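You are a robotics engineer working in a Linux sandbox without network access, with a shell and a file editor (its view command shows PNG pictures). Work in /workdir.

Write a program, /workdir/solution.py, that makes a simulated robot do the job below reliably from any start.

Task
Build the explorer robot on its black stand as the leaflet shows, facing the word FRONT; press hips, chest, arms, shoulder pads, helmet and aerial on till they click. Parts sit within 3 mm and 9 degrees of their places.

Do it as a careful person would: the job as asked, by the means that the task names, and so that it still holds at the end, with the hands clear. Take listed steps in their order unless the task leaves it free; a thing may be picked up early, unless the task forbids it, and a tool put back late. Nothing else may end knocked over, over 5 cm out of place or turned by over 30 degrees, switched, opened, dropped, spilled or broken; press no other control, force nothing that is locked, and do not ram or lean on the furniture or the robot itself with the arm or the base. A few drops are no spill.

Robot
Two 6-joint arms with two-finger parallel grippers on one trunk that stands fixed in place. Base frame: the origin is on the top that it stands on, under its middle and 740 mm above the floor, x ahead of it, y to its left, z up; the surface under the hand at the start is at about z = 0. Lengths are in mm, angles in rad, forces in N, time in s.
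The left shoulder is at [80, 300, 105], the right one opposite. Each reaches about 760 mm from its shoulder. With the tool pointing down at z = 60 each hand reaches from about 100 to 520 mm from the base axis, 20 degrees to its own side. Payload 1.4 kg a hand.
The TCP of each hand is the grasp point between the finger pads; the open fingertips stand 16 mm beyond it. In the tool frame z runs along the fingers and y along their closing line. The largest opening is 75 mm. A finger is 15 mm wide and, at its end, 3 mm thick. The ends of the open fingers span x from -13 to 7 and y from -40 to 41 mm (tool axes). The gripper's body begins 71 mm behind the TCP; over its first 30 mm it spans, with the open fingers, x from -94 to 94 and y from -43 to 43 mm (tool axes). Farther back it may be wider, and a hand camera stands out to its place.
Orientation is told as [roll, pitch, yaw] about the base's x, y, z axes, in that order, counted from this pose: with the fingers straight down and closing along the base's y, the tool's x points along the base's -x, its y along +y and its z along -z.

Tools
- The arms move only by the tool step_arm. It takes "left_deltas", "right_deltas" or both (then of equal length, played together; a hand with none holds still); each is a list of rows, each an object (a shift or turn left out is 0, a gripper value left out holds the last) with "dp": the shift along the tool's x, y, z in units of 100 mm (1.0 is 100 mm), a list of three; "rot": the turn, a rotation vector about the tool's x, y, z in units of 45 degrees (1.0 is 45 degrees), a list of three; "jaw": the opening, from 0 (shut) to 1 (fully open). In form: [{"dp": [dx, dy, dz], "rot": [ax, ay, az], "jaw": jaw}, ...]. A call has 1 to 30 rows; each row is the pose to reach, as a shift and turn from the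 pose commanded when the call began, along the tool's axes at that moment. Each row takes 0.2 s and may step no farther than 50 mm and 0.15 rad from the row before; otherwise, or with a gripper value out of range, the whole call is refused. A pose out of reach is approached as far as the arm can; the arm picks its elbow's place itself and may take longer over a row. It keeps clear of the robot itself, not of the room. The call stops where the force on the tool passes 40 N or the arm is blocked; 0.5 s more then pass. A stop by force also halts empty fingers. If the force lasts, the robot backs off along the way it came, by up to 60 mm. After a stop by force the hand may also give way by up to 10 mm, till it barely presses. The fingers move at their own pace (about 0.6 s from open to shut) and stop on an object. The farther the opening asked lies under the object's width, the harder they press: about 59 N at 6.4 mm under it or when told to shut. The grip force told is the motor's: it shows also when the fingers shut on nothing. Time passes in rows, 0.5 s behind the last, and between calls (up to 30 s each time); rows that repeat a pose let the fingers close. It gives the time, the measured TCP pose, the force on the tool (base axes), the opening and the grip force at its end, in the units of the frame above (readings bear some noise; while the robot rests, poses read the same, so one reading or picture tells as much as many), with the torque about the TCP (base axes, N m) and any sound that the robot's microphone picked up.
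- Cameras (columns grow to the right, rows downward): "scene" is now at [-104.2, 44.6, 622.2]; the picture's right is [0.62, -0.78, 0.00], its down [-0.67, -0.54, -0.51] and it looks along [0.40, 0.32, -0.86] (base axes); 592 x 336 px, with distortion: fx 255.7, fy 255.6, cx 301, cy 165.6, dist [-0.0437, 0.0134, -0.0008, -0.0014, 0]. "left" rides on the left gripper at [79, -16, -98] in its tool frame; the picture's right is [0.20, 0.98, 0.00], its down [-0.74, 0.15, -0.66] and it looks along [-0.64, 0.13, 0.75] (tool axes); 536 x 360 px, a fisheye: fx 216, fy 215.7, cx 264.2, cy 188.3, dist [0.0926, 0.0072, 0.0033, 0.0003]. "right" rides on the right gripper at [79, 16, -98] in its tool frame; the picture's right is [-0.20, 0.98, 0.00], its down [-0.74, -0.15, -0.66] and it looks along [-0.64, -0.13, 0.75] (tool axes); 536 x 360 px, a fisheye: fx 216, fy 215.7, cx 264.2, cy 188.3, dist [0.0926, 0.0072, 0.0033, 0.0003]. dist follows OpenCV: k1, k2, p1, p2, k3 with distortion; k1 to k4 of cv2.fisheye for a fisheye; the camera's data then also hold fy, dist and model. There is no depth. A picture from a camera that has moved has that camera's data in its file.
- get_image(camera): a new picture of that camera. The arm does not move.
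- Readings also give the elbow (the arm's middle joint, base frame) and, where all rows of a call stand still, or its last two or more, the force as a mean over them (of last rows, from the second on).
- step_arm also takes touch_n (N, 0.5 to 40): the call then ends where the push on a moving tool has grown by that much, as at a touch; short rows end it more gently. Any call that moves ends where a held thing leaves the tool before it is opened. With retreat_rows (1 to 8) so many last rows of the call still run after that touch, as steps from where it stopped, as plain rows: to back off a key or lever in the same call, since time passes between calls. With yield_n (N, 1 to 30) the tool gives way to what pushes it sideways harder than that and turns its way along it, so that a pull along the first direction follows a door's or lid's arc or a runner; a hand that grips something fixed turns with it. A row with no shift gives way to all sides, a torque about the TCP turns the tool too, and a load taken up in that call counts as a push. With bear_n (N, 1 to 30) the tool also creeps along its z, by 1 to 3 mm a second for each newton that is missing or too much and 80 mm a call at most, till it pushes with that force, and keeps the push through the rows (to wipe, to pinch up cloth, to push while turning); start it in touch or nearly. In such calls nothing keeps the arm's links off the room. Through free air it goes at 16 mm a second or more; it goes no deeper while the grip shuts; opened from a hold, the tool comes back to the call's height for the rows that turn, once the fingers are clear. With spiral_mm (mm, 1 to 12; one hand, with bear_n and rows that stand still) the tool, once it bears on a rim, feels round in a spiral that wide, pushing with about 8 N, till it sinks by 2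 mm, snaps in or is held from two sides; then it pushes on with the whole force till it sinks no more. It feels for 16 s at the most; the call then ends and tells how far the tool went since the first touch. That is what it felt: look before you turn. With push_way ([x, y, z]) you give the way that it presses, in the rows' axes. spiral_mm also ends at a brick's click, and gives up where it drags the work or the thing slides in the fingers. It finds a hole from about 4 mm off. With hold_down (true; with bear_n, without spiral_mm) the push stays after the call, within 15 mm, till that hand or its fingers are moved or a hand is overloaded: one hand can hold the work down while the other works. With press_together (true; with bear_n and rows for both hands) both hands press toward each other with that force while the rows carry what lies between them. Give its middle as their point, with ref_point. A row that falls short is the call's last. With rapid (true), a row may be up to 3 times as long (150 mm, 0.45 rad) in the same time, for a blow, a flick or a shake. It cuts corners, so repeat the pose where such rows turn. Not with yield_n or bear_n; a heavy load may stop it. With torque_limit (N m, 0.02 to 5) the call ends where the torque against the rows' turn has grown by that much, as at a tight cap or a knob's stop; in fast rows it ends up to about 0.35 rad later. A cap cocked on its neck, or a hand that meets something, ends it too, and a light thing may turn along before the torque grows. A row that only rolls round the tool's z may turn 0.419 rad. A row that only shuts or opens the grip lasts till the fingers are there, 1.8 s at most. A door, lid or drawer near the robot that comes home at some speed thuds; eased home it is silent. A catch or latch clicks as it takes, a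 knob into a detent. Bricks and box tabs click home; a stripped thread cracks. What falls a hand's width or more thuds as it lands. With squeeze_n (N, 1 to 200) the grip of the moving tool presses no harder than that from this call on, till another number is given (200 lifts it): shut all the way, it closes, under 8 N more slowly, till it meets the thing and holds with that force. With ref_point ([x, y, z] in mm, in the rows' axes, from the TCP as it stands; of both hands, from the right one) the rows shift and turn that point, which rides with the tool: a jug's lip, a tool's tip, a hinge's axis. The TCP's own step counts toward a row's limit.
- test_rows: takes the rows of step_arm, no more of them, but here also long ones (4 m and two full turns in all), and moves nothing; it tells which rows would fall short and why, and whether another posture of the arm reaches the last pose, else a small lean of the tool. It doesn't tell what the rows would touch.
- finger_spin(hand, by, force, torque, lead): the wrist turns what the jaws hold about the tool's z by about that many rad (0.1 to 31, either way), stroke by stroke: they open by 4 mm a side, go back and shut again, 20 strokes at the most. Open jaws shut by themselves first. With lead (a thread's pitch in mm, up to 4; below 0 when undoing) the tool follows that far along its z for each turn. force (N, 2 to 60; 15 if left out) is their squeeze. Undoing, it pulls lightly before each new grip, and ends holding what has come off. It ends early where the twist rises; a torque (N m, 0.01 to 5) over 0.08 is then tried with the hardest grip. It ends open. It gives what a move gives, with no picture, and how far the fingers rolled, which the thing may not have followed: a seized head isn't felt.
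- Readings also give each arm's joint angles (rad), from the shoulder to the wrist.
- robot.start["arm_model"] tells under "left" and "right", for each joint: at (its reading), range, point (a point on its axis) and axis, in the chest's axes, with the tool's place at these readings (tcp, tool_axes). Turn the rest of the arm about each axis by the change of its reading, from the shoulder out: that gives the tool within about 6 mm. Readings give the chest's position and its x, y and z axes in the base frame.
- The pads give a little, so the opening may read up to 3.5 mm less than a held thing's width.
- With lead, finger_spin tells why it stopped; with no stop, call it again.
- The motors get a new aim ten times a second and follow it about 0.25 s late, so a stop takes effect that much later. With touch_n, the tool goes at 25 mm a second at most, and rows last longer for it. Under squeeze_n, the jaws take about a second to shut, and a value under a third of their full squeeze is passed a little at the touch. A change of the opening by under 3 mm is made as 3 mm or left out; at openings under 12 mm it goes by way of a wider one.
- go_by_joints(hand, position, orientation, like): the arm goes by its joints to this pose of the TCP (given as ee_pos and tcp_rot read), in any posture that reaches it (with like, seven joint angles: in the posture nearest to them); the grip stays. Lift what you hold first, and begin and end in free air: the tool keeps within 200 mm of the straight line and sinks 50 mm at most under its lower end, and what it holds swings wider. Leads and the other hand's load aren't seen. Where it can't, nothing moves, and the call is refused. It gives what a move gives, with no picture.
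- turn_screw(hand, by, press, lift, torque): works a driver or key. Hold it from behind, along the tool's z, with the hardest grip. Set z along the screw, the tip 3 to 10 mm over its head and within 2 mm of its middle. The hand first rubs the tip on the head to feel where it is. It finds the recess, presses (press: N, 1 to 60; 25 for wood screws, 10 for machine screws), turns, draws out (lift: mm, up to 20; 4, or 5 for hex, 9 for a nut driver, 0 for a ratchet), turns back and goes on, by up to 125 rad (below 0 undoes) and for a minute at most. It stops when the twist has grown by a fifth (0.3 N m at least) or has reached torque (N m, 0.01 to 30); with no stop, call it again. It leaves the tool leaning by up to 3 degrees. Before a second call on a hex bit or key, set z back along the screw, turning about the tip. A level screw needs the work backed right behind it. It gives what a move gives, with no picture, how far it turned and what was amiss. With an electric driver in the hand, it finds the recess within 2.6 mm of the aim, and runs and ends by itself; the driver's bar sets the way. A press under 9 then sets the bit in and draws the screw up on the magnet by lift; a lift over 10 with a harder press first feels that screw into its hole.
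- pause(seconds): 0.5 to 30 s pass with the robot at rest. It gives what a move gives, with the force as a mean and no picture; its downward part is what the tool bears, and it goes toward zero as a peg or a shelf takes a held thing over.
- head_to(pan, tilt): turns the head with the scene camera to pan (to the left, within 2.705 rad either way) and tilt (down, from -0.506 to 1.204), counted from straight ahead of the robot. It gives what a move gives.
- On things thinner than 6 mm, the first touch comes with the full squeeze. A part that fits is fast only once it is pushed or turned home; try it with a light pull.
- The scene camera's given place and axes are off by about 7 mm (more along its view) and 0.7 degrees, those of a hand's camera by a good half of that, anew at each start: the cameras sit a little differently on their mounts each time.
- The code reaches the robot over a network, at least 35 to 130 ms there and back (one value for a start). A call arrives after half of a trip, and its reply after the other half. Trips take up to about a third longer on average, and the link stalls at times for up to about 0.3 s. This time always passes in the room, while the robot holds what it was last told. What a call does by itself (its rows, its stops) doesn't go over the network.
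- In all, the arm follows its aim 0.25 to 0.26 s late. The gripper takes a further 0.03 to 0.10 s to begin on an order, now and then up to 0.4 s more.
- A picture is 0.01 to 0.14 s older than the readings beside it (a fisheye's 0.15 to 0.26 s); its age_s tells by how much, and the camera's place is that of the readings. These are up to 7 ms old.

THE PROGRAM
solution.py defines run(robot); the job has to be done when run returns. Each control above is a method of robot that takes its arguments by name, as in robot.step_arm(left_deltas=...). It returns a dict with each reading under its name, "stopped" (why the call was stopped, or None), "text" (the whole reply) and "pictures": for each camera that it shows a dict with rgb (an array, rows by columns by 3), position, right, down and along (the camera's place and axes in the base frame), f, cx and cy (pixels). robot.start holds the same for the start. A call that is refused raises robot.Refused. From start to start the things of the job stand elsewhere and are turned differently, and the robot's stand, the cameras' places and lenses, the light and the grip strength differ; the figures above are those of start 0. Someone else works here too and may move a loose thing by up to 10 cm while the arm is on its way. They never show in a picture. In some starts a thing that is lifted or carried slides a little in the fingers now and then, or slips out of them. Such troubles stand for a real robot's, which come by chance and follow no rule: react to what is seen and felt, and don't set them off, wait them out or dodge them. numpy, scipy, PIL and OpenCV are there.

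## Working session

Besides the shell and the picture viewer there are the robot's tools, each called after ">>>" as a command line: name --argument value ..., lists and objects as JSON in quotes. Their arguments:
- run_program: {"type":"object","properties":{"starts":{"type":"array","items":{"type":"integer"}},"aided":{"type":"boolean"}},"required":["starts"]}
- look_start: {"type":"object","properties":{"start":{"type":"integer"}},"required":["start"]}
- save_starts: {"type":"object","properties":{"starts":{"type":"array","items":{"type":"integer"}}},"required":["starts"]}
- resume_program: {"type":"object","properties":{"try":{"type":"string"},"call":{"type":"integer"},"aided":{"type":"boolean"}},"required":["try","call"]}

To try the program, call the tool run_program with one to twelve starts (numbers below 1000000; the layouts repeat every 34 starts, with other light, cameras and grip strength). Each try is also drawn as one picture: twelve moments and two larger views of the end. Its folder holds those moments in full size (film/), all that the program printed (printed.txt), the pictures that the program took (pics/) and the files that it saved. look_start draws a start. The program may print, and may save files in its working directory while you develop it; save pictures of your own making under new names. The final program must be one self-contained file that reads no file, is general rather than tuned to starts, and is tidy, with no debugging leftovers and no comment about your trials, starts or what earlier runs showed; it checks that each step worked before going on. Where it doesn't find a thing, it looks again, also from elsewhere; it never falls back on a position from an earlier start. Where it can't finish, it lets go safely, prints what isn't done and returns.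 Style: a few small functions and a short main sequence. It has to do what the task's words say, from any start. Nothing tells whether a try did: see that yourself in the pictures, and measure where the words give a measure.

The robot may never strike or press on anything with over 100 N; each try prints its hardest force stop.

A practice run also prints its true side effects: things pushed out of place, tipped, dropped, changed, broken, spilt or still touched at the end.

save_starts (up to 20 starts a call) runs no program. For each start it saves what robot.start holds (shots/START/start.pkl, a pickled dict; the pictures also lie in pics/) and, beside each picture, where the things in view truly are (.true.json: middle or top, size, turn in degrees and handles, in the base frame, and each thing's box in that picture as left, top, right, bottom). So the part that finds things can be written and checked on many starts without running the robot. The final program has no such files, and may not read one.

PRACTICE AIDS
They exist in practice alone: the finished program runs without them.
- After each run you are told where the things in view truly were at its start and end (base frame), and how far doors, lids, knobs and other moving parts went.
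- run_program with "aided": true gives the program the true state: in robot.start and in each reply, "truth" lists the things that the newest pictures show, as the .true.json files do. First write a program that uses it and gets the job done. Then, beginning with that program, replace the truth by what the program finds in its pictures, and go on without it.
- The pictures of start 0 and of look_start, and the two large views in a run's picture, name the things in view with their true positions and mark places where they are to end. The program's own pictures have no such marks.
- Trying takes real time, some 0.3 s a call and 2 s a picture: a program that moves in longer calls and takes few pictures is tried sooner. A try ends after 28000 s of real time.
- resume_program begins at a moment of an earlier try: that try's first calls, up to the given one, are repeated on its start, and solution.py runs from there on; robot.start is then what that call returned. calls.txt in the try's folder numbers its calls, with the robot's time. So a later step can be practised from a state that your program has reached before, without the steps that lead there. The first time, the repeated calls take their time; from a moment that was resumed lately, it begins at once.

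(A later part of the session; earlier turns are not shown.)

```bash
cd /workdir; cat bench.py planner.py; cat devrun.py; cat exp.py; cat solution.py; cat devsol.py
```

```text
from plan import *

def note(*words):
    print(*[np.round(w, 2) if isinstance(w, (float, np.ndarray)) else w for w in words])

def about_base(azimuth, radius, z, pitch, twist=0, roll=0):
    return pose(tool(azimuth, pitch, roll) @ rz(np.radians(twist)), rz(np.radians(azimuth)) @ [radius, 0, 0] + [60, 300, z])

# Tool poses about the arm's base from which its camera sees the whole work area.
SURVEY = np.array([(8, 290, 185, 14, 0, 0), (-12, 250, 185, 12, 10, 0), (-38, 240, 185, 12, -10, 8), (-62, 300, 170, 10, 15, -8),
                   (-72, 190, 140, 0, 0, 0), (-45, 140, 130, 0, -20, 0), (-5, 150, 135, 0, -30, 10), (28, 250, 180, 12, -25, 0),
                   (34, 400, 180, 20, -30, -10), (22, 480, 195, 34, 0, 0), (6, 440, 200, 30, 15, 8), (-20, 360, 205, 22, 45, 0)])

class Seat:
    """A part's place on the thing that takes it."""

    def __init__(self, kind, support, offset, entry, click, facing):
        self.kind, self.support, self.offset, self.entry, self.click, self.facing = kind, support, offset, entry, click, facing

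    def at(self, height=0.0):
        """The part's pose so high above its place; within the play of its peg it faces as the stand does."""
        T = self.support.pose @ pose(p=self.offset)
        return lifted(T @ pose(rz(np.clip(difference(self.facing.pose, T)[5], -.07, .07))), height)

    def height_of(self, thing):
        """How high above this place a thing is that has started on its peg or in its hole; else None."""
        x, y, z = apply(inv(self.at()) @ thing.pose, self.kind.mouth) - self.kind.mouth
        return z if thing.kind is self.kind and thing.upright and np.hypot(x, y) < 5 and -15 < z < self.entry - 3 else None

class Bench:
    """What stands where, and the arm's ways between it."""

    def __init__(self, robot):
        self.arm, self.dice = Arm(robot), np.random.default_rng(0)
        self.things, self.built, self.held, self.in_hand, self.stale = [], [], None, None, False

    def all(self, kind):
        return [t for t in self.things if t.kind is kind]

    def loose(self):
        return [t for t in self.things if t.kind.grips and t not in self.built and t is not self.held]

    def on_table(self, thing):
        return apply(thing.pose, thing.shape.points)[:, 2].min() < 2.5

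    def seat(self):
        """The place of the next part."""
        kind, support, *fit = STEPS[len(self.built)]
        stand = self.all(STAND)[0]
        return Seat(kind, stand if support is None else self.built[support], *fit, stand)

    def obstacles(self, *but):
        return [(t.shape, t.pose) for t in self.things if t not in but and t is not self.held] + [(BODY, self.arm.cal.trunk())]

    def near(self, thing, pics):
        return in_the_way(self.obstacles(thing), thing.shape, thing.pose, pics)

    def travel(self, T, opening=None):
        arm = self.arm
        arm.fix = np.eye(4)
        goal = arm.joints(T)
        load = self.held and (self.held.shape, self.in_hand)
        way = route(arm, goal, max(arm.width, opening or 0), self.obstacles(), load) if margin(goal) > 0 else None
        if way is None:
            raise Trouble("no free way")
        path = []
        for a, b in zip([arm.q] + way, way):
            n = int(np.abs(b - a) @ SWEEP / 45) + 1
            path += [a + (b - a) * k / n for k in range(1, n + 1)]
        arm.follow(path, opening)

    def look(self):
        """A picture; where it shows bare table in a thing's place, the bench is marked for a new survey."""
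        pic = self.arm.look()
        for thing in self.loose():
            uv, _, _, area = pixels_over(pic, thing.shape, thing.pose, 200)
            if len(uv) * area > 200 and np.median(likeness(sample(pic.tints, uv)[:, None], np.array([MAT, WOOD]), 1).max(1)) > .6:
                note("  gone?", thing.kind.name, len(uv) * area)
                self.stale = True
        return pic

    def first_survey(self):
        arm, pics = self.arm, []
        arm.follow([raised(arm.q, height) for height in (140, 160, 180)], rest=0)
        for k, place in enumerate(SURVEY):
            with suppress(Trouble):
                arm.follow([ik(about_base(*place))], (50, 25, 8, 35, 75)[k % 5])
                pics.append(arm.snap())
        self.take_stock(arm.calibrate(pics), False)

    def survey(self, pics):
        """Looks over the work area again, from other places than before, adding to these pictures."""
        arm = self.arm
        nearer = lambda place: np.linalg.norm(about_base(*place)[:3, 3] - arm.tool()[:3, 3])
        for place in np.roll(SURVEY, -np.argmin([nearer(place) for place in SURVEY]), 0):
            for _ in range(12):
                T = arm.cal.trunk() @ about_base(*place + self.dice.uniform(-1, 1, 6) * [10, 50, 25, 8, 25, 10])
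                q = arm.joints(T)
                if margin(q) > .05 and clearance(arm, q, OPEN, self.obstacles(), far=31) > 30:
                    with suppress(Trouble):
                        self.travel(T, self.dice.choice([5, 40, OPEN]))
                        pics.append(arm.look())
                    break
        self.take_stock(pics, True)

    def take_stock(self, pics, fallen, doubted=()):
        """Keeps the things that the pictures still show in their places (all but the doubted, if some are), and looks for the others."""
        self.stale, was, stood = False, self.things, [t.pose for t in self.all(STAND)]
        self.things = list(self.built)
        scene = Scene(pics, self.obstacles())
        for thing in was:
            if thing not in self.built and thing not in doubted and (doubted or thing.kind is LEAFLET or scene.confirms(thing, was)):
                self.things.append(scene.add(thing))
        self.things += [] if self.all(STAND) else scene.find([STAND], 80, 6) or [t for t in was if t.kind is STAND]
        if not self.all(STAND):
            return
        stand, seat = self.all(STAND)[0], self.seat()
        if stood:
            self.carry_along(stand, stood[0])
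        self.things += [] if self.all(LEAFLET) else scene.find_leaflet(stand)
        if fallen and not doubted and seat.kind in self.missing():
            self.things += scene.find_among(seat.kind, [seat.at(height) for height in np.arange(0, seat.entry, 3)])
        self.things += scene.find([kind for kind in self.missing() if kind not in (LEAFLET, FLAG, LANTERN)], fallen=fallen)
        for rack, kind in itertools.product(self.all(RACK), [kind for kind in (FLAG, LANTERN) if kind in self.missing()]):
            self.things += scene.find_among(kind, [rack.pose @ pose(rz(yaw), (0, y, RACK_FLOOR)) for y in (-32, 32)
                                                   for yaw in np.radians(np.arange(0, 360 / kind.turns, 15))])
        if fallen:
            self.things += scene.find([kind for kind in self.missing() if kind.grips], 16, 12, True)
        for thing in self.loose():
            if thing.upright and thing not in was:
                period = 2 * np.pi / thing.kind.turns
                thing.pose = thing.pose @ pose(rz(period * np.rint(difference(stand.pose, thing.pose)[5] / period)))
        note("found", len(self.things), "missing", [kind.name for kind in self.missing()], [(t.kind.name, *t.pose[:2, 3].round().tolist(), t.pose[2, :3].round(1).tolist()) for t in self.things if fallen and t not in was])

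    def carry_along(self, stand, stood):
        """If the stand has been moved from where it stood, what is built on it has gone with it."""
        stand.pose = stand.pose @ pose(rz(np.pi * (stand.pose[:3, 0] @ stood[:3, 0] < 0)))
        if np.linalg.norm(difference(stand.pose, stood) * [1, 1, 1, 50, 50, 50]) > 5:
            for thing in self.built:
                thing.pose = stand.pose @ inv(stood) @ thing.pose

    def missing(self):
        kinds = [STAND, LEAFLET, RACK] + [step[0] for step in STEPS]
        for thing in self.things:
            kinds.remove(thing.kind)
        return kinds
from bench import *

Plan = namedtuple("Plan", "cost first last width opening before ending goal rest")

def cheapest_chain(costs, tilts):
    """Costs are by pose (the start, the end, then any places on the table) and grasp. Gives the cost of the best way
    from start to end, and its pairs of pose and grasp. If there are places, it leads over one to three of them.

    Places come in groups of tilts: a thing that is let go at any of them drops back into the first."""
    to_go, layers, ways = costs[1], [], []
    for _ in range(3 if len(costs) > 2 else 1):
        if len(costs) > 2:
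            leaving = np.repeat(costs[2::tilts] + to_go, tilts, 0)
            arriving = costs[2:] + leaving.min(1)[:, None] + 10 + 4 * (np.arange(len(leaving)) % tilts > 0)[:, None]
            layers.insert(0, (arriving.argmin(0), leaving.argmin(1)))
            to_go = arriving.min(0)
        k = (costs[0] + to_go).argmin()
        total, way = costs[0, k] + to_go[k], [(0, k)]
        for place_of, grasp_from in layers:
            n = place_of[k]
            way += [(n + 2, k), (n - n % tilts + 2, grasp_from[n])]
            k = grasp_from[n]
        ways.append((total, way + [(1, k)]))
    return min(ways)

class Planner(Bench):
    """Chooses grasps, and places on the table where a part can be gripped anew."""

    def access(self, thing, at, G, width):
        """How the open hand gets at a thing that stands at a pose: cost, opening and the pose that it comes from."""
        others, T = self.obstacles(thing), at @ G
        q = self.arm.joints(T)
        for extra, need, cost in ((26, 5, 0), (16, 3, 1), (10, 1.5, 4)):
            opening = min(width + extra, OPEN)
            if margin(q) > .04 and clearance(self.arm, q, opening, others, floor=need + 1.5, far=need + .1) > need:
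                before = way_out(self.arm, T, opening, others + [(thing.shape, at)], 1.4)
                if before is not None:
                    return cost, opening, before

    def release(self, thing, seat, G, width):
        """How far above its seat a part held thus has to be let go: cost and height."""
        others = self.obstacles(thing)
        free = lambda h: min(clearance(self.arm, self.arm.joints(seat.at(h) @ G), w, others, far=6) for w in (width, width + 8))
        poses = [seat.at() @ G, seat.at(seat.entry + 20) @ G, seat.at(seat.entry + 20) @ seat.kind.lean @ G]
        if comfort(self.arm, np.array(poses)).max() == np.inf or free(seat.entry) < 2:
            return None
        for height in range(0, 1 if seat.click else min(53, int(seat.entry) - 6), 4):
            gap = free(height)
            if gap > (4 if height > 8 else 1.5) and way_out(self.arm, seat.at(height) @ G, width + 8, others, 1.4) is not None:
                return height / 15 + (6 - gap), height

    def choose(self, thing, end, finish, limit, places=(), tilts=1):
        """The first move of the best way that brings a thing to the pose end, where finish(G, width) has to agree to the grasp."""
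        holds, spins, poses = grasps(thing.kind), thing.kind.spins, [thing.pose, end, *places]
        plain = np.array([g.G for g in holds])
        costs = np.array([[comfort(self.arm, T @ S @ plain) for S in spins] for T in poses], np.float32)
        costs += [g.drawback / 2 for g in holds]
        costs[1] *= 2 if places else 1
        least, found = costs.min(1), {}
        while len(found) < 4000:
            total, way = cheapest_chain(least, tilts)
            way = [(n, costs[n, :, k].argmin(), k) for n, k in way]
            unchecked = [link for link in way[-1:] + way if link not in found]
            if total > limit:
                return None
            if not unchecked:
                (_, i, k), (n, j, _) = way[:2]
                return Plan(total, spins[i] @ plain[k], spins[j] @ plain[k], holds[k].width, *found[way[0]][1:], found[way[1]][1],
                            poses[n], poses[way[2][0] if places else n])
            n, i, k = link = unchecked[0]
            G, width = spins[i] @ plain[k], holds[k].width
            found[link] = holds[k].fits and (finish(G, width) if n == 1 else self.access(thing, poses[n], G, width))
            costs[link if holds[k].fits else (..., k)] += found[link][0] - (1 if places else .2) if found[link] else np.inf
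            least[:, k] = costs[:, :, k].min(1)

    def plan_mount(self, thing, seat, limit=50):
        return self.choose(thing, seat.at(seat.entry), lambda G, width: self.release(thing, seat, G, width), limit)

    def plan_move(self, thing, goal):
        return self.choose(thing, goal, lambda G, width: self.access(thing, goal, G, width), 50)

    def plan_regrasp(self, thing, limit=120):
        """The move to a place on the table from which the thing will be easier to mount."""
        later, places = self.imagined(self.turn_of(thing), thing), self.places(thing)
        seat = later.seat()
        task = thing, seat.at(seat.entry), lambda G, width: later.release(thing, seat, G, width), limit
        plan = places and self.choose(*task, places)
        if plan or thing.upright or not places:
            return plan
        across = [unit(np.cross(Z, T[:3, 3] - BASE)) for T in places]
        return self.choose(*task, [U for T, axis in zip(places, across) for U in (T, thing.kind.tilted(T, axis), thing.kind.tilted(T, -axis))], 3)

    def spots(self, thing):
        """A few free places in front of the arm, the roomiest and handiest first."""
        trunk, found, spots = self.arm.cal.trunk(), [], []
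        for radius, azimuth in itertools.product(range(170, 460, 35), range(-45, 44, 8)):
            p = apply(trunk, about_base(azimuth, radius, 0, 0)[:3, 3]) * [1, 1, 0]
            column = p + [[0, 0, z] for z in (5, 30, 60, 120, 160)]
            room = min(shape.gap(T, column).min() for shape, T in self.obstacles(thing)) - thing.shape.radius
            if room > 8:
                found.append((min(room, 60) / 15 - abs(radius - 270) / 60 - abs(azimuth) / 20, tuple(p)))
        for _, spot in sorted(found, reverse=True):
            if all(np.linalg.norm(np.subtract(spot, other)) > 60 for other in spots):
                spots.append(spot)
        return spots[:4]

    def places(self, thing):
        """Poses in which the thing could be set down; one that stands is kept standing."""
        kind, spots = thing.kind, self.spots(thing)
        rests = [T for T, lean in kind.rests if (lean > .15 if T[2, 2] > .99 else lean > .11 and not thing.upright)][:8]
        return [pose(rz(yaw), spot) @ pose(p=-apply(T, kind.shape.middle) * [1, 1, 0]) @ T for spot in spots for T in rests
                for yaw in np.radians(np.arange(0, 360 / (kind.turns if T[2, 2] > .99 else 1), 20))]

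    def imagined(self, steps, thing, alone=False):
        """The bench as it will be when so many steps are done; if alone, without loose parts but this thing."""
        twin = copy.copy(self)
        twin.things, twin.built = list(self.things), list(self.built)
        while len(twin.built) < steps:
            part = Thing(twin.seat().kind, twin.seat().at())
            used = [t for t in twin.loose() if t.kind is part.kind and t is not thing][:1]
            twin.things = [t for t in twin.things if t not in used] + [part]
            twin.built.append(part)
        twin.things = [t for t in twin.things if not alone or t is thing or t not in twin.loose()]
        return twin

    def turn_of(self, thing):
        return next(k for k in range(len(self.built), len(STEPS)) if STEPS[k][0] is thing.kind)

    def bearing(self, point):
        """Azimuth (degrees) and distance of a point from the arm's base."""
        x, y, _ = apply(inv(self.arm.cal.trunk()), point) - BASE
        return np.degrees(np.arctan2(y, x)), np.hypot(x, y)

    def radius(self, thing):
        return self.bearing(thing.middle)[1]

    def way_to(self, thing, limit=14):
        """A grasp that lifts the thing, or else a pinch that draws it nearer."""
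        return self.choose(thing, thing.pose, lambda G, width: (0, 0), limit) or (self.radius(thing) > 450 and self.pinch(thing, limit))

    def pinches(self, thing):
        """Tool poses, up to the very end of the arm's reach, that catch some of a thing between the fingertips."""
        x, y, _ = thing.middle - apply(self.arm.cal.trunk(), BASE)
        filling, found = apply(thing.pose, thing.kind.inside[:1500]), []
        for slant, lean, twist, rise in itertools.product(range(-32, 33, 8), range(44, 72, 3), range(-40, 41, 5), (0, 4, 8)):
            R = tool(np.degrees(np.arctan2(y, x)) + slant, lean) @ rz(np.radians(twist))
            height = rise + max(8, 3 - ((WRIST.points[:8] - FINGERTIP) @ R[2]).min())
            if height > filling[:, 2].max() - 3:
                continue
            poses = np.array([pose(R, thing.middle * [1, 1, 0] + height * Z - R @ FINGERTIP)] * 17)
            poses[:, :3, 3] += np.outer(range(10, -24, -2), unit(R[:, 2] * [1, 1, 0]))
            for T in poses[ik(inv(self.arm.cal.trunk()) @ poses)[:, 2] - self.arm.cal.x[2] > .38][:1]:
                local = apply(inv(T), filling)
                caught = local[(np.abs(local[:, 0]) < 4.5) & (np.abs(local[:, 2] - 3) < 10)]
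                if len(caught) > 15:
                    low, high = np.percentile(caught, [3, 97], axis=0)
                    cost = max(0, 15 - (high - low)[2]) + 12 * abs(R[2, 1]) + max(0, 8 - (high - low)[0]) + abs(slant) / 14
                    found.append((cost + self.arm.dislike(T[None])[0], T @ pose(p=Y * (low + high)[1] / 2), (high - low)[1]))
        return sorted(found, key=lambda option: option[0])

    def pinch(self, thing, limit):
        """The best free pinch; the plan's last pose is where the tool draws the thing to."""
        arm = self.arm
        free = lambda q, opening, others, need: margin(q) > .05 and clearance(arm, q, opening, others, far=need + .1, floor=need - 2) > need
        for cost, T, width in self.pinches(thing):
            if cost < limit and width < OPEN - 20 and free(arm.joints(T), width + 20, self.obstacles(), 2):
                way = between(T, pose(p=-140 * unit(T[:3, 2] * [1, 1, 0])) @ T, 14.1)
                way = list(itertools.takewhile(lambda U: free(arm.joints(lifted(U, 2)), width + 20, self.obstacles(thing), 4), way))
                before = way_out(arm, T, width + 20, self.obstacles(), 2)
                if before is not None and len(way) > 4:
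                    return Plan(cost, inv(thing.pose) @ T, inv(thing.pose) @ way[-2], width, width + 20, before, None, None, None)

    def blocker(self, thing):
        """The nearest loose part that keeps the hand from a thing."""
        plan = self.imagined(len(self.built), thing, True).way_to(thing, 25)
        poses = [thing.pose @ plan.first, thing.pose @ plan.last, plan.before] if plan else []
        blockers = [t for t in self.loose() if t is not thing
                    and any(clearance(self.arm, self.arm.joints(T), plan.opening, [(t.shape, t.pose)], floor=20) < 6 for T in poses)]
        return min(blockers, key=self.radius, default=None)
import sys, os, json, pickle, time, traceback
sys.path.insert(0,'/workdir')
from job import *
np.set_printoptions(precision=2,suppress=True,linewidth=200)
KINDS={'purple boot':BOOT,'white shin':SHIN,'grey thigh':THIGH,'black waist':WAIST,'blue air tank':TANK,'grey backpack':BACKPACK,'flag':FLAG,'yellow lantern':LANTERN,
 'white hip block':HIPS,'purple chest':CHEST,'orange shoulder pad':PAD,'white helmet':HELMET,'orange aerial':AERIAL,'figure stand':STAND}
LEAF=LEAFLET
def from_truth(n):
    out=[]
    for t in json.load(open(f'/workdir/runs/007_start{n}/truth.json')):
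        k=KINDS.get(t['name'])
        if t['name']=='white arm': k=LEFT_ARM if t['centre'][0]<330 else RIGHT_ARM
        yaw=t['yaw']
        if k is None and t['name']!='leaflet': continue
        if t['name']=='leaflet': k=LEAF; yaw=t['yaw']
        R=rz(np.radians(yaw)); T=pose(R,np.array(t['centre'])-R@k.shape.middle); T[2,3]=t['foot_top_z'][0]
        out.append(Thing(k,T))
        if k is LANTERN: out.append(Thing(RACK,pose(R,[*(np.array(t['centre'])+R@[0,32,0])[:2],0])))
    return out
class Logger:
    def __init__(s,robot): s.r=robot; s.Refused=robot.Refused; s.start=robot.start; s.log=[]
    def __getattr__(s,name):
        f=getattr(s.r,name)
        def g(**kw):
            r=f(**kw); s.log.append((name,kw,{k:v for k,v in r.items() if k!='pictures'})); return r
        return g
ALL={k.name:k for k in list(globals().values()) if isinstance(k,Kind)}
class Pk(pickle.Pickler):
    def persistent_id(s,o):
        if isinstance(o,Kind): return ('k',o.name)
        if isinstance(o,Shape):
            for k in ALL.values():
                if k.shape is o: return ('s',k.name)
        if isinstance(o,Logger): return ('r',0)
class Un(pickle.Unpickler):
    def persistent_load(s,i): return s.robot if i[0]=='r' else ALL[i[1]] if i[0]=='k' else ALL[i[1]].shape
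SHOTS=[]; CUR={}; T0=time.time()
_look=Arm.look
def logged(self):
    job=CUR['job']; p=_look(self); c=copy.copy(p); c.rgb=p.rgb.astype(np.uint8); c.tints=None
    SHOTS.append((c,[(t.kind.name,t.pose.copy()) for t in job.things],job.held and job.held.kind.name,job.in_hand,len(job.arm.robot.log))); return p
Arm.look=logged
def save_state(job,step):
    Pk(open(f'state{step}.pkl','wb')).dump(job); print('%d %s (call %d) wall %d cpu %d'%(step,STEPS[step][0].name,len(job.arm.robot.log)+CUR.get('base',0),time.time()-T0,time.process_time()))
def resume(robot,run,step,base):
    start=os.getcwd().split('_')[-1]
    u=Un(open(f'/workdir/runs/{run:03d}_{start}/state{step}.pkl','rb')); u.robot=Logger(robot); job=CUR['job']=u.load(); CUR['base']=base; return job
def setup(robot):
    job=CUR['job']=Job(Logger(robot))
    job.first_survey()
    return job
def gauge(job,truth):
    t=next(t for t in truth if t['name']=='figure stand'); R=rz(np.radians(t['yaw'])); T=pose(R,np.array(t['centre'])-R@STAND.shape.middle); T[2,3]=0
    return T@inv(job.all(STAND)[0].pose)
def drive(robot,first=0,last=20,res=None):
    go(resume(robot,*res) if res else setup(robot),first,last)
def go(job,first,last):
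    try:
        for step in range(first,last):
            save_state(job,step)
            if not job.complete(step): break
        if last==20: job.leave()
    except Exception: traceback.print_exc(file=sys.stdout)
    finish(job); print(' '*1500)
def finish(job):
    pickle.dump((SHOTS,job.arm.robot.log),open('log.pkl','wb'))
from devrun import *
def tell(job,tag,names=('hip','arm')):
    r=job.arm.reply; log=job.arm.robot.log; heard=' '.join(x[2].get('heard') or '' for x in log[CUR.get('told',0):]).split(); CUR['told']=len(log)
    F=np.array(r['left_wrist_force'])@rz(np.radians(-135)); Tq=np.array(r['left_ft_torque'])@rz(np.radians(-135))
    print(tag,'F',np.round(F,0),'T%.2f,%.2f'%tuple(Tq[:2]),'z%.1f'%r['left_ee_pos'][2],' '.join(heard).upper(),' '.join('%s[%d %d]t%d'%(t['name'].split()[-1][0],*t['foot_top_z'],t['tilt']) for t in r.get('truth',[]) if any(k in t['name'] for k in names) and t['foot_top_z'][0]>50))
def begin(robot,run,step,call,opening):
    job=resume(robot,run,step,call); arm=job.arm; arm.snaps=arm.pops=0; arm.shunned=[]; arm.read(robot.start); arm.opening=opening; arm.take_over(); arm.snaps=arm.pops=0
    return job,arm
FX=rz(np.radians(-135))@X
FY=np.cross(Z,FX)
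def wrench(arm,base,point,F,M):
    R=arm.cal.trunk()[:3,:3]
    arm.send([base+jac(arm.q,point).T@np.r_[F@R,M@R]/STIFFNESS]*2)
import sys; sys.path.insert(0,'/workdir')
from exp import *
import job as J
RF=rz(np.radians(-135))
def load(job):
    r=job.arm.reply; F=-np.array(r['left_wrist_force']); M=-np.array(r['left_ft_torque'])+np.cross((job.tcp-[430,249,118])/1e3,F)
    return 'F[%.0f %.0f %.0f] M[%.2f %.2f %.2f]'%(*F@RF,*M@RF)
def truth(job):
    r=job.arm.listen(job.arm.robot.get_image(camera='left'))
    return ' '.join('%s%d'%(t['name'].split()[-1][0],t['foot_top_z'][0]) for t in r['truth'] if any(k in t['name'] for k in ('hip','chest','stand')))
def take(job,x):
    arm=job.arm; chest=job.all(CHEST)[0]
    if job.held: job.let_go(chest.pose,arm.width+12)
    job.stale=False
    job.grip(chest,lambda: job.choose(chest,chest.pose,lambda G,w:(0,0) if (w==7.1 and G[0,3]*x>0 if x else w==9.6) else None,50))
    chest.pose[2,3]=148.5
    job.tcp=apply(pose(RF,(431,247,148)),inv(job.in_hand)[:3,3]); job.point=apply(job.in_hand,np.array([x,0,50.])); job.x=x
def trial(job,x,tag,loads):
    if not job.held or job.x!=x: take(job,x)
    arm=job.arm; p0,s0=arm.pops,arm.snaps; base=arm.slack(); last=''
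    for F in loads:
        wrench(arm,base,job.point,F+.12*F[2]*-arm.outward(),0*Z)
        if arm.pops>p0 or arm.reply['left_wrist_force'][2]>32: break
        last=load(job)
    print(x,tag,last,('POP%d '%(arm.pops-p0)+load(job))*(arm.pops>p0),end=' ')
    wrench(arm,base,job.point,F*.3,0*Z); arm.send([base]*2)
    job.let_go(job.held.pose,arm.width+12)
    print('resnap',arm.snaps-s0,end=' ')
    if arm.snaps-s0<arm.pops-p0:
        take(job,0); base=arm.slack()
        wrench(arm,base,job.point,13*Z,0*Z); print('lift',load(job)[:12],truth(job),end=' ')
        for f in (0,12,24,30,38,42):
            wrench(arm,base,job.point,-f*Z+.12*f*arm.outward(),0*Z)
            if arm.snaps-s0>=arm.pops-p0: break
        print('push',f,arm.snaps-s0,end=' '); arm.send([base]*2)
    print()
def run(robot):
    CHEST.grips=CHEST.grips+[((s*39,0,49),Y,7.1,0) for s in (-1,1)]; J.note=lambda *a:None
    job=resume(robot,40,10,413); arm=job.arm; arm.shunned=[]
    try:
        ramp=range(10,47,3)
        for k in (0,.3,.6):
            for x in (39,-39): trial(job,x,'in %.1f'%k,[-f*Z-min(k*f,14)*np.sign(x)*FX for f in ramp])
        for k in (.25,-.25):
            for x in (39,-39): trial(job,x,'in .4 back %.1f'%k,[-f*Z-min(.4*f,14)*np.sign(x)*FX+k*f*FY for f in ramp])
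    except Exception: traceback.print_exc(file=sys.stdout)
    finish(job); print(' '*1500)
import sys; sys.path.insert(0,'/workdir')
from devrun import *
def run(robot): drive(robot)
```

```bash
cd /workdir; cat shapes.py plan.py; cat st.py; cat sm.sh pr.sh
```

```text
from calib import *

# Each paint's tint on an upright face (log red/green, log blue/green, log brightness, all against the mat's colour)
# and how far hue and brightness stray from that.
TINTS = {"white": (0, -.03, .3, .07, .4), "grey": (-.04, -.02, -.15, .07, .35), "black": (-.03, .02, -.85, .08, .35),
         "purple": (.44, .7, -.2, .2, .6), "orange": (.52, -.58, -.25, .17, .6), "blue": (-.68, .19, -.3, .16, .6),
         "yellow": (.14, -.92, 0, .18, .6), "green": (-.27, -.56, -.25, .13, .6), "mat": (-.32, -.09, -.7, .07, .5),
         "wood": (.13, -.22, -.05, .055, .6), "visor": (-.5, .2, -.6, .3, .5), "hole": (0, 0, -1.3, .3, .6), "any": (0, 0, 0, 9, 9)}
PAINTS, PALETTE = list(TINTS), np.float32(list(TINTS.values()))
MAT, WOOD, HOLE, ANY = (PAINTS.index(name) for name in ("mat", "wood", "hole", "any"))

def likeness(tints, paint, rise=None):
    """From 0 to 1, how like a paint the tints are; rise is the upward part of the face's normal, if that is known."""
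    p = PALETTE[paint]
    shade = tints[..., 2] - p[..., 2] - .55 * (.5 if rise is None else rise)
    d = ((tints[..., 0] - p[..., 0]) ** 2 + (tints[..., 1] - p[..., 1]) ** 2) / p[..., 3] ** 2
    return (1 + (d + (shade / p[..., 4]) ** 2 * (.3 if rise is None else 1)) / 6) ** -2

def tint(pic, mat_colour):
    logs = np.log(cv2.GaussianBlur(pic.rgb, (0, 0), .7) / mat_colour * [.7, 1, .9] + .08)
    red, blue = logs[..., 0] - logs[..., 1], logs[..., 2] - logs[..., 1]
    red = np.where(pic.rgb[..., 0] > 245, np.maximum(red, np.minimum(-.6 * blue, .13)), red)
    pic.tints = np.dstack([red, blue, logs.mean(-1)]).astype(np.float32)

def ring(z, wx, wy, c=0.0, x=0.0, y=0.0):
    """Corners of a level rectangle, cut off by c."""
    a, b = wx / 2, wy / 2
    return [(x + i * u, y + j * v, z) for u, v in ([(a - c, b), (a, b - c)] if c else [(a, b)]) for i in (-1, 1) for j in (-1, 1)]

def disc(z, d, x=0.0, y=0.0):
    return [(x + d / 2 * np.cos(a), y + d / 2 * np.sin(a), z) for a in np.arange(16) * np.pi / 8]

def block(z0, z1, *size, **at):
    return ring(z0, *size, **at) + ring(z1, *size, **at)

def rod(z0, z1, d, **at):
    return disc(z0, d, **at) + disc(z1, d, **at)

def peg(z0, z1, w, tip, **at):
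    return block(z0, z1 - tip, w, w, **at) + ring(z1, w - 2 * tip * .6, w - 2 * tip * .6, **at)

class Shape:
    """A union of painted convex solids."""

    def __init__(self, *solids):
        self.solids = solids
        self.points = np.vstack([p for _, p in solids]).astype(float)
        planes, first, paint, edges, start = [], [], [], [], 0
        for name, points in solids:
            hull = ConvexHull(points)
            alike = (np.abs(hull.equations[:, None] - hull.equations) < [.02, .02, .02, .3]).all(-1)
            faces, face = np.unique(alike.argmax(1), return_inverse=True)
            for i, corners in enumerate(hull.simplices):
                for k, j in enumerate(hull.neighbors[i]):
                    if face[i] < face[j]:
                        edges.append([*np.delete(corners, k) + start, face[i] + len(planes), face[j] + len(planes)])
            first.append(len(planes)); planes += list(hull.equations[faces]); paint += [PAINTS.index(name)] * len(faces)
            start += len(points)
        self.planes, self.first, self.paint, self.edges = map(np.array, (planes, first, paint, edges))
        self.solid = np.searchsorted(self.first, np.arange(len(planes)), "right") - 1
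        self.low, self.high = self.points.min(0), self.points.max(0)
        ends = self.points[self.edges[:, :2]]
        dots = np.vstack([np.linspace(a, b, int(np.linalg.norm(b - a) / 7) + 2) for a, b in ends])
        self.dots = dots[np.unique(np.rint(dots / 3), axis=0, return_index=True)[1]]
        self.middle, self.radius = (self.low + self.high) / 2, np.linalg.norm(self.high - self.low) / 2

    def cast(self, T, origin, rays):
        """Distance along each ray to the shape standing at T (inf for a miss), and the face that it meets."""
        o, r = (origin - T[:3, 3]) @ T[:3, :3], rays @ T[:3, :3]
        reach, face = np.full(len(r), np.inf), np.zeros(len(r), int)
        v = self.middle - o
        near = np.nonzero(v @ v - np.maximum(r @ v, 0) ** 2 < self.radius ** 2)[0]
        if len(near):
            slope = (r[near] @ self.planes[:, :3].T).astype(np.float32) + np.float32(1e-9)
            t = -(self.planes[:, :3] @ o + self.planes[:, 3]).astype(np.float32) / slope
            enter = np.where(slope < 0, t, -np.inf)
            a = np.maximum.reduceat(enter, self.first, 1)
            a[(a > np.minimum.reduceat(np.where(slope > 0, t, np.inf), self.first, 1)) | (a < 0)] = np.inf
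            reach[near] = a.min(1)
            face[near] = np.where(self.solid == a.argmin(1)[:, None], enter, -np.inf).argmax(1)
        return reach, face

    def gap(self, T, points):
        """How far points lie outside the shape (at least); below zero inside."""
        local = (points - T[:3, 3]) @ T[:3, :3]
        return np.maximum.reduceat(local @ self.planes[:, :3].T + self.planes[:, 3], self.first, -1).min(-1)

FINGER = [(14.7, -3.8, 6.3, .1, 2.6), (8.7, -11, 6.1, .3, 3.8), (-6.3, -23.3, 6, .6, 5.9), (-23.3, -33.7, 8.6, .5, 9.1),
          (-46.3, -51, 9.4, 1.1, 17.4), (-63, -56, 11, 1, 24)]

FINGERTIP = np.array([1, 0, 14.7])

def finger_solids(width, count):
    cuts = [[[(x, s * (width / 2 + gap + t), z) for x in (a, b) for t in (0, thick)] for z, a, b, gap, thick in FINGER] for s in (-1, 1)]
    return [("any", c[k] + c[k + 1]) for c in cuts for k in range(count)]

@lru_cache(100)
def gripper(width):
    """The fingers at an opening, and the body behind them, in the tool frame."""
    return Shape(*finger_solids(width, 5), ("any", block(-100, -63, 106, max(86, width + 50), x=-41)))

LENS = pose(np.array([[.203, -.738, -.643], [.979, .153, .133], [0, -.657, .754]]), (79, -16, -98))
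WRIST = Shape(("any", apply(LENS, np.array(block(-24, 3, 24, 24)))), ("any", block(-135, -100, 76, 30, x=34, y=-16)),
              ("any", rod(-200, -100, 78, x=-44)))
BODY = Shape(("any", rod(0, 60, 132, x=60, y=300)), ("any", rod(60, 165, 148, x=60, y=300)),
              ("any", block(0, 4, 76, 216, x=50, y=300)), ("any", rod(0, 600, 120, x=-12, y=-8)))
from arm import *


def distance(a, A, b, B, far):
    """The gap between two shapes, told up to far."""
    if np.linalg.norm(apply(A, a.middle) - apply(B, b.middle)) > a.radius + b.radius + far:
        return far
    for one, T, two, U in ((a, A, b, B), (b, B, a, A)):
        dots = apply(inv(U) @ T, one.dots)
        dots = dots[((dots > two.low - far) & (dots < two.high + far)).all(1)]
        if len(dots):
            far = min(far, two.gap(np.eye(4), dots).min())
    return far

def clearance(arm, q, width, obstacles, held=None, far=8.0, floor=0.0):
    """How near the arm at these joint angles, and what it holds (shape, pose in the tool), come to the table and the obstacles."""
    T = arm.tool(q)
    balls, radii = links(q)
    balls = apply(arm.cal.trunk(), balls)
    bodies = [(gripper(round(width)), T), (WRIST, T)] + ([(held[0], T @ held[1])] if held else [])
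    gap = min(far, *[apply(U, shape.points)[:, 2].min() + floor for shape, U in bodies])
    for other, V in obstacles:
        if other is not BODY and (np.linalg.norm(balls - apply(V, other.middle), axis=1) - radii).min() < other.radius + far:
            gap = min(gap, (other.gap(V, balls) - radii).min())
        for shape, U in bodies:
            gap = min(gap, distance(shape, U, other, V, max(gap, 0)))
        if gap < 0:
            break
    return gap

def route(arm, goal, width, obstacles, held=None):
    """Corners of a free way in joint space from where the arm is to goal, or None."""
    ends = [(arm.tool(q), clearance(arm, q, width, obstacles, held, 20)) for q in (arm.q, goal)]

    def free(a, b):
        n = int(np.abs(b - a) @ SWEEP / 25) + 1
        for k in np.random.default_rng(0).permutation(n) + .5:
            q = a + (b - a) * k / n
            need = min([20] + [gap - 3 + caution * np.linalg.norm(difference(arm.tool(q), T) * [1, 1, 1, 100, 100, 100]) for T, gap in ends])
            if clearance(arm, q, width, obstacles, held, need + .1) < need:
                return False
        return True

    rng = np.random.default_rng(1)
    about = lambda q, spread: np.clip(q + rng.normal(0, spread, 6), LIMITS[:, 0] + .06, LIMITS[:, 1] - .06)
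    for caution, attempt in itertools.product((.15, .05), range(90)):
        height = (0, 90, 130, 180, 240, 300, 360)[attempt] if attempt < 7 else rng.uniform(100, 380)
        way = [arm.q, raised(arm.q, height), raised(goal, height), goal]
        if attempt >= 7 and attempt % 2:
            way[1:3] = way[1:2] * rng.integers(2) + [about((way[1] + way[2]) / 2, .25)] + way[2:3] * rng.integers(2)
        elif attempt >= 7:
            way[2:3] = raised(beside := about(goal, .08), height), beside
        if all(free(a, b) for a, b in zip(way, way[1:])):
            for k in range(len(way) - 2, 0, -1):
                if free(way[k - 1], way[k + 1]):
                    del way[k]
            return way[1:]

class Grasp:
    """The tool's pose in a part's frame."""

    def __init__(self, kind, G, width, drawback):
        self.kind, self.G, self.width, self.drawback = kind, G, width, drawback

    @cached_property
    def fits(self):
        """Whether the hand keeps clear of the rest of the part."""
        near = lambda shape: distance(shape, self.G, self.kind.shape, np.eye(4), 5)
        return near(gripper(round(self.width + 1))) > -.2 and near(gripper(round(self.width + 10))) > 2.5 and near(WRIST) > 4

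@lru_cache(None)
def grasps(kind):
    found = []
    for point, axis, width, drawback in kind.grips:
        for y in (axis, -axis)[:1 if kind.round else 2]:
            for lean in np.radians(range(0, 360, 4)):
                z = turn(y * lean) @ (X if y[2] else -Z)
                for depth, cost in ((3, 0), (8, 1), (11.5, 5)):
                    G = pose(np.array([np.cross(y, z), y, z]).T, point - z * depth)
                    rise = max(0, 2.5 - apply(G, gripper(20).points[:16])[:, 2].min())
                    rise *= rise < 12 and z[2] < -.2
                    found.append(Grasp(kind, lifted(G, rise), width, drawback + cost + rise / 5))
    return found

def comfort(arm, poses):
    """How awkward each of these tool poses is for the arm and its camera."""
    q, up = ik(inv(arm.cal.trunk()) @ poses) - arm.cal.x[:6], poses[:, 2]
    lowest = (up[:, :3] @ np.vstack([gripper(20).points[:16], WRIST.points[:8]]).T).min(1) + up[:, 3]
    lean, room = np.degrees(np.arctan2(-up[:, 0], -up[:, 2])), margin(q)
    cost = ((lean - 30) / 20) ** 2 + 6 * np.abs(up[:, 1]) + 3 * np.maximum(0, 1 - room / .3) + 3 * np.maximum(0, 2 - q[:, 2] / .4)
    cost += np.maximum(0, 55 - up @ LENS[:, 3]) / 10 + (q[:, 5] / 1.6) ** 2 + 2 * np.maximum(0, 2.5 - lowest)
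    possible = (room > .06) & (q[:, 2] > .41) & (lowest > 0) & (up[:, 2] < -.2) & (np.abs(up[:, 1]) < .5) & (up[:, 0] < .8)
    return np.where(possible, cost + arm.dislike(poses), np.inf)

def way_out(arm, T, width, obstacles, need, length=40):
    """A pose to which the open hand can draw back straight from T, or None."""
    back = -T[:3, 2]
    for way in (back, unit(back + [0, 0, 1]), np.array([0, 0, 1.]), unit(back * [1, 1, .2])):
        end = pose(p=way * length) @ T
        path = [arm.joints(U) for U in between(T, end, 14)]
        if all(margin(q) > .04 and q[2] > .33 and clearance(arm, q, width, obstacles, far=need + .1, floor=2) > need for q in path):
            return end

def way_clear(arm, obstacles):
    """Joint angles a short way off, in the direction in which the hand gets clear of things best."""
    J = jac(arm.q) * np.array([1, 1, 1, 60, 60, 60])[:, None]
    ways = unit(np.random.default_rng(0).normal(size=(120, 6)) * [1, 1, 1, .3, .3, .3]) * 35
    ends = np.clip(arm.q + ways @ J @ np.linalg.inv(J.T @ J + 100 * np.eye(6)), LIMITS[:, 0] + .04, LIMITS[:, 1] - .04)
    return max(ends, key=lambda end: sum(clearance(arm, q, arm.width, obstacles, far=15) for q in np.linspace(arm.q, end, 5)[1:]))
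from show import *
def state(run,start,step):
    u=Un(open(f'/workdir/runs/{run:03d}_start{start}/state{step}.pkl','rb')); u.robot=None; job=CUR['job']=u.load(); job.arm.shunned=[]; return job
def listing(job):
    for t in job.things:
        if t not in job.built: print('  ',t.kind.name,t.pose[:3,3].round(0),'up',t.pose[2,:3].round(1),'yaw %d'%np.degrees(np.arctan2(t.pose[1,0],t.pose[0,0])),'az/r %d %d'%job.bearing(t.middle))
lean=lambda T:round(np.degrees(np.arctan2(-T[2,0],-T[2,2])))
def tellplan(p,T=None): print(p and ('cost %.1f w %d'%(p.cost,p.width),p.goal is not None and p.goal[:3,3].round(),p.first[:3,3].round()))
def final(run,start,step,k=-1):
    job=state(run,start,step); shots,log=loadrun(run,start)
    job.things=list(job.built)
    for n,T in shots[k][1]:
        if not any(t.kind.name==n and np.linalg.norm(t.pose[:3,3]-T[:3,3])<8 for t in job.built): job.things.append(Thing(ALL[n],T))
    return job,shots,log
def live(job,shot):
    p=copy.copy(shot[0]); p.rgb=p.rgb.astype(np.float32); tint(p,job.arm.mat_colour); p.blockers=p.blockers[:1]; return p
#!/bin/bash
# summary of a run: sm.sh RUN
for d in /workdir/runs/$(printf %03d $1)_start*; do echo "== ${d##*start}"; grep -E "^(step|[0-9]+ |Trace|[A-Za-z]*Error|not done|Not done)" $d/printed.txt | cut -c1-100 | uniq -c | awk '$2~/^[0-9]+$/{sub(/\)/,"",$(NF-4)); printf "%s:%s ", $2, $(NF-4); next}{n=$1; $1=""; print "\n   " $0 (n>1?" x" n:"")}END{print ""}'; done
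#!/bin/bash
# compact print of a run's log: pr.sh RUN [from-regex] [start] [to-regex]
f=$(ls -d /workdir/runs/$(printf %03d $1)_start${3}*|head -1)/printed.txt
sed -n "/${2:-.}/,/${4:-NEVER}/p" $f | sed 's/  */ /g; s/\[ /[/g; s/ \]/]/g; s/\(\[[^]]*\]\)/\1/g; s/\([0-9]\.[0-9]\)[0-9]\{2,\}/\1/g' | python3 -c "
import sys,re
for l in sys.stdin:
    l=re.sub(r'\[([^\]\']*)\]',lambda m:'['+' '.join(('%.1f'%float(x)).replace('-0.0','0').replace('.0','') for x in m.group(1).split())+']' if re.fullmatch(r'[-0-9. e]*',m.group(1)) else m.group(0),l.rstrip())
    if l: print(l[:170])"
```

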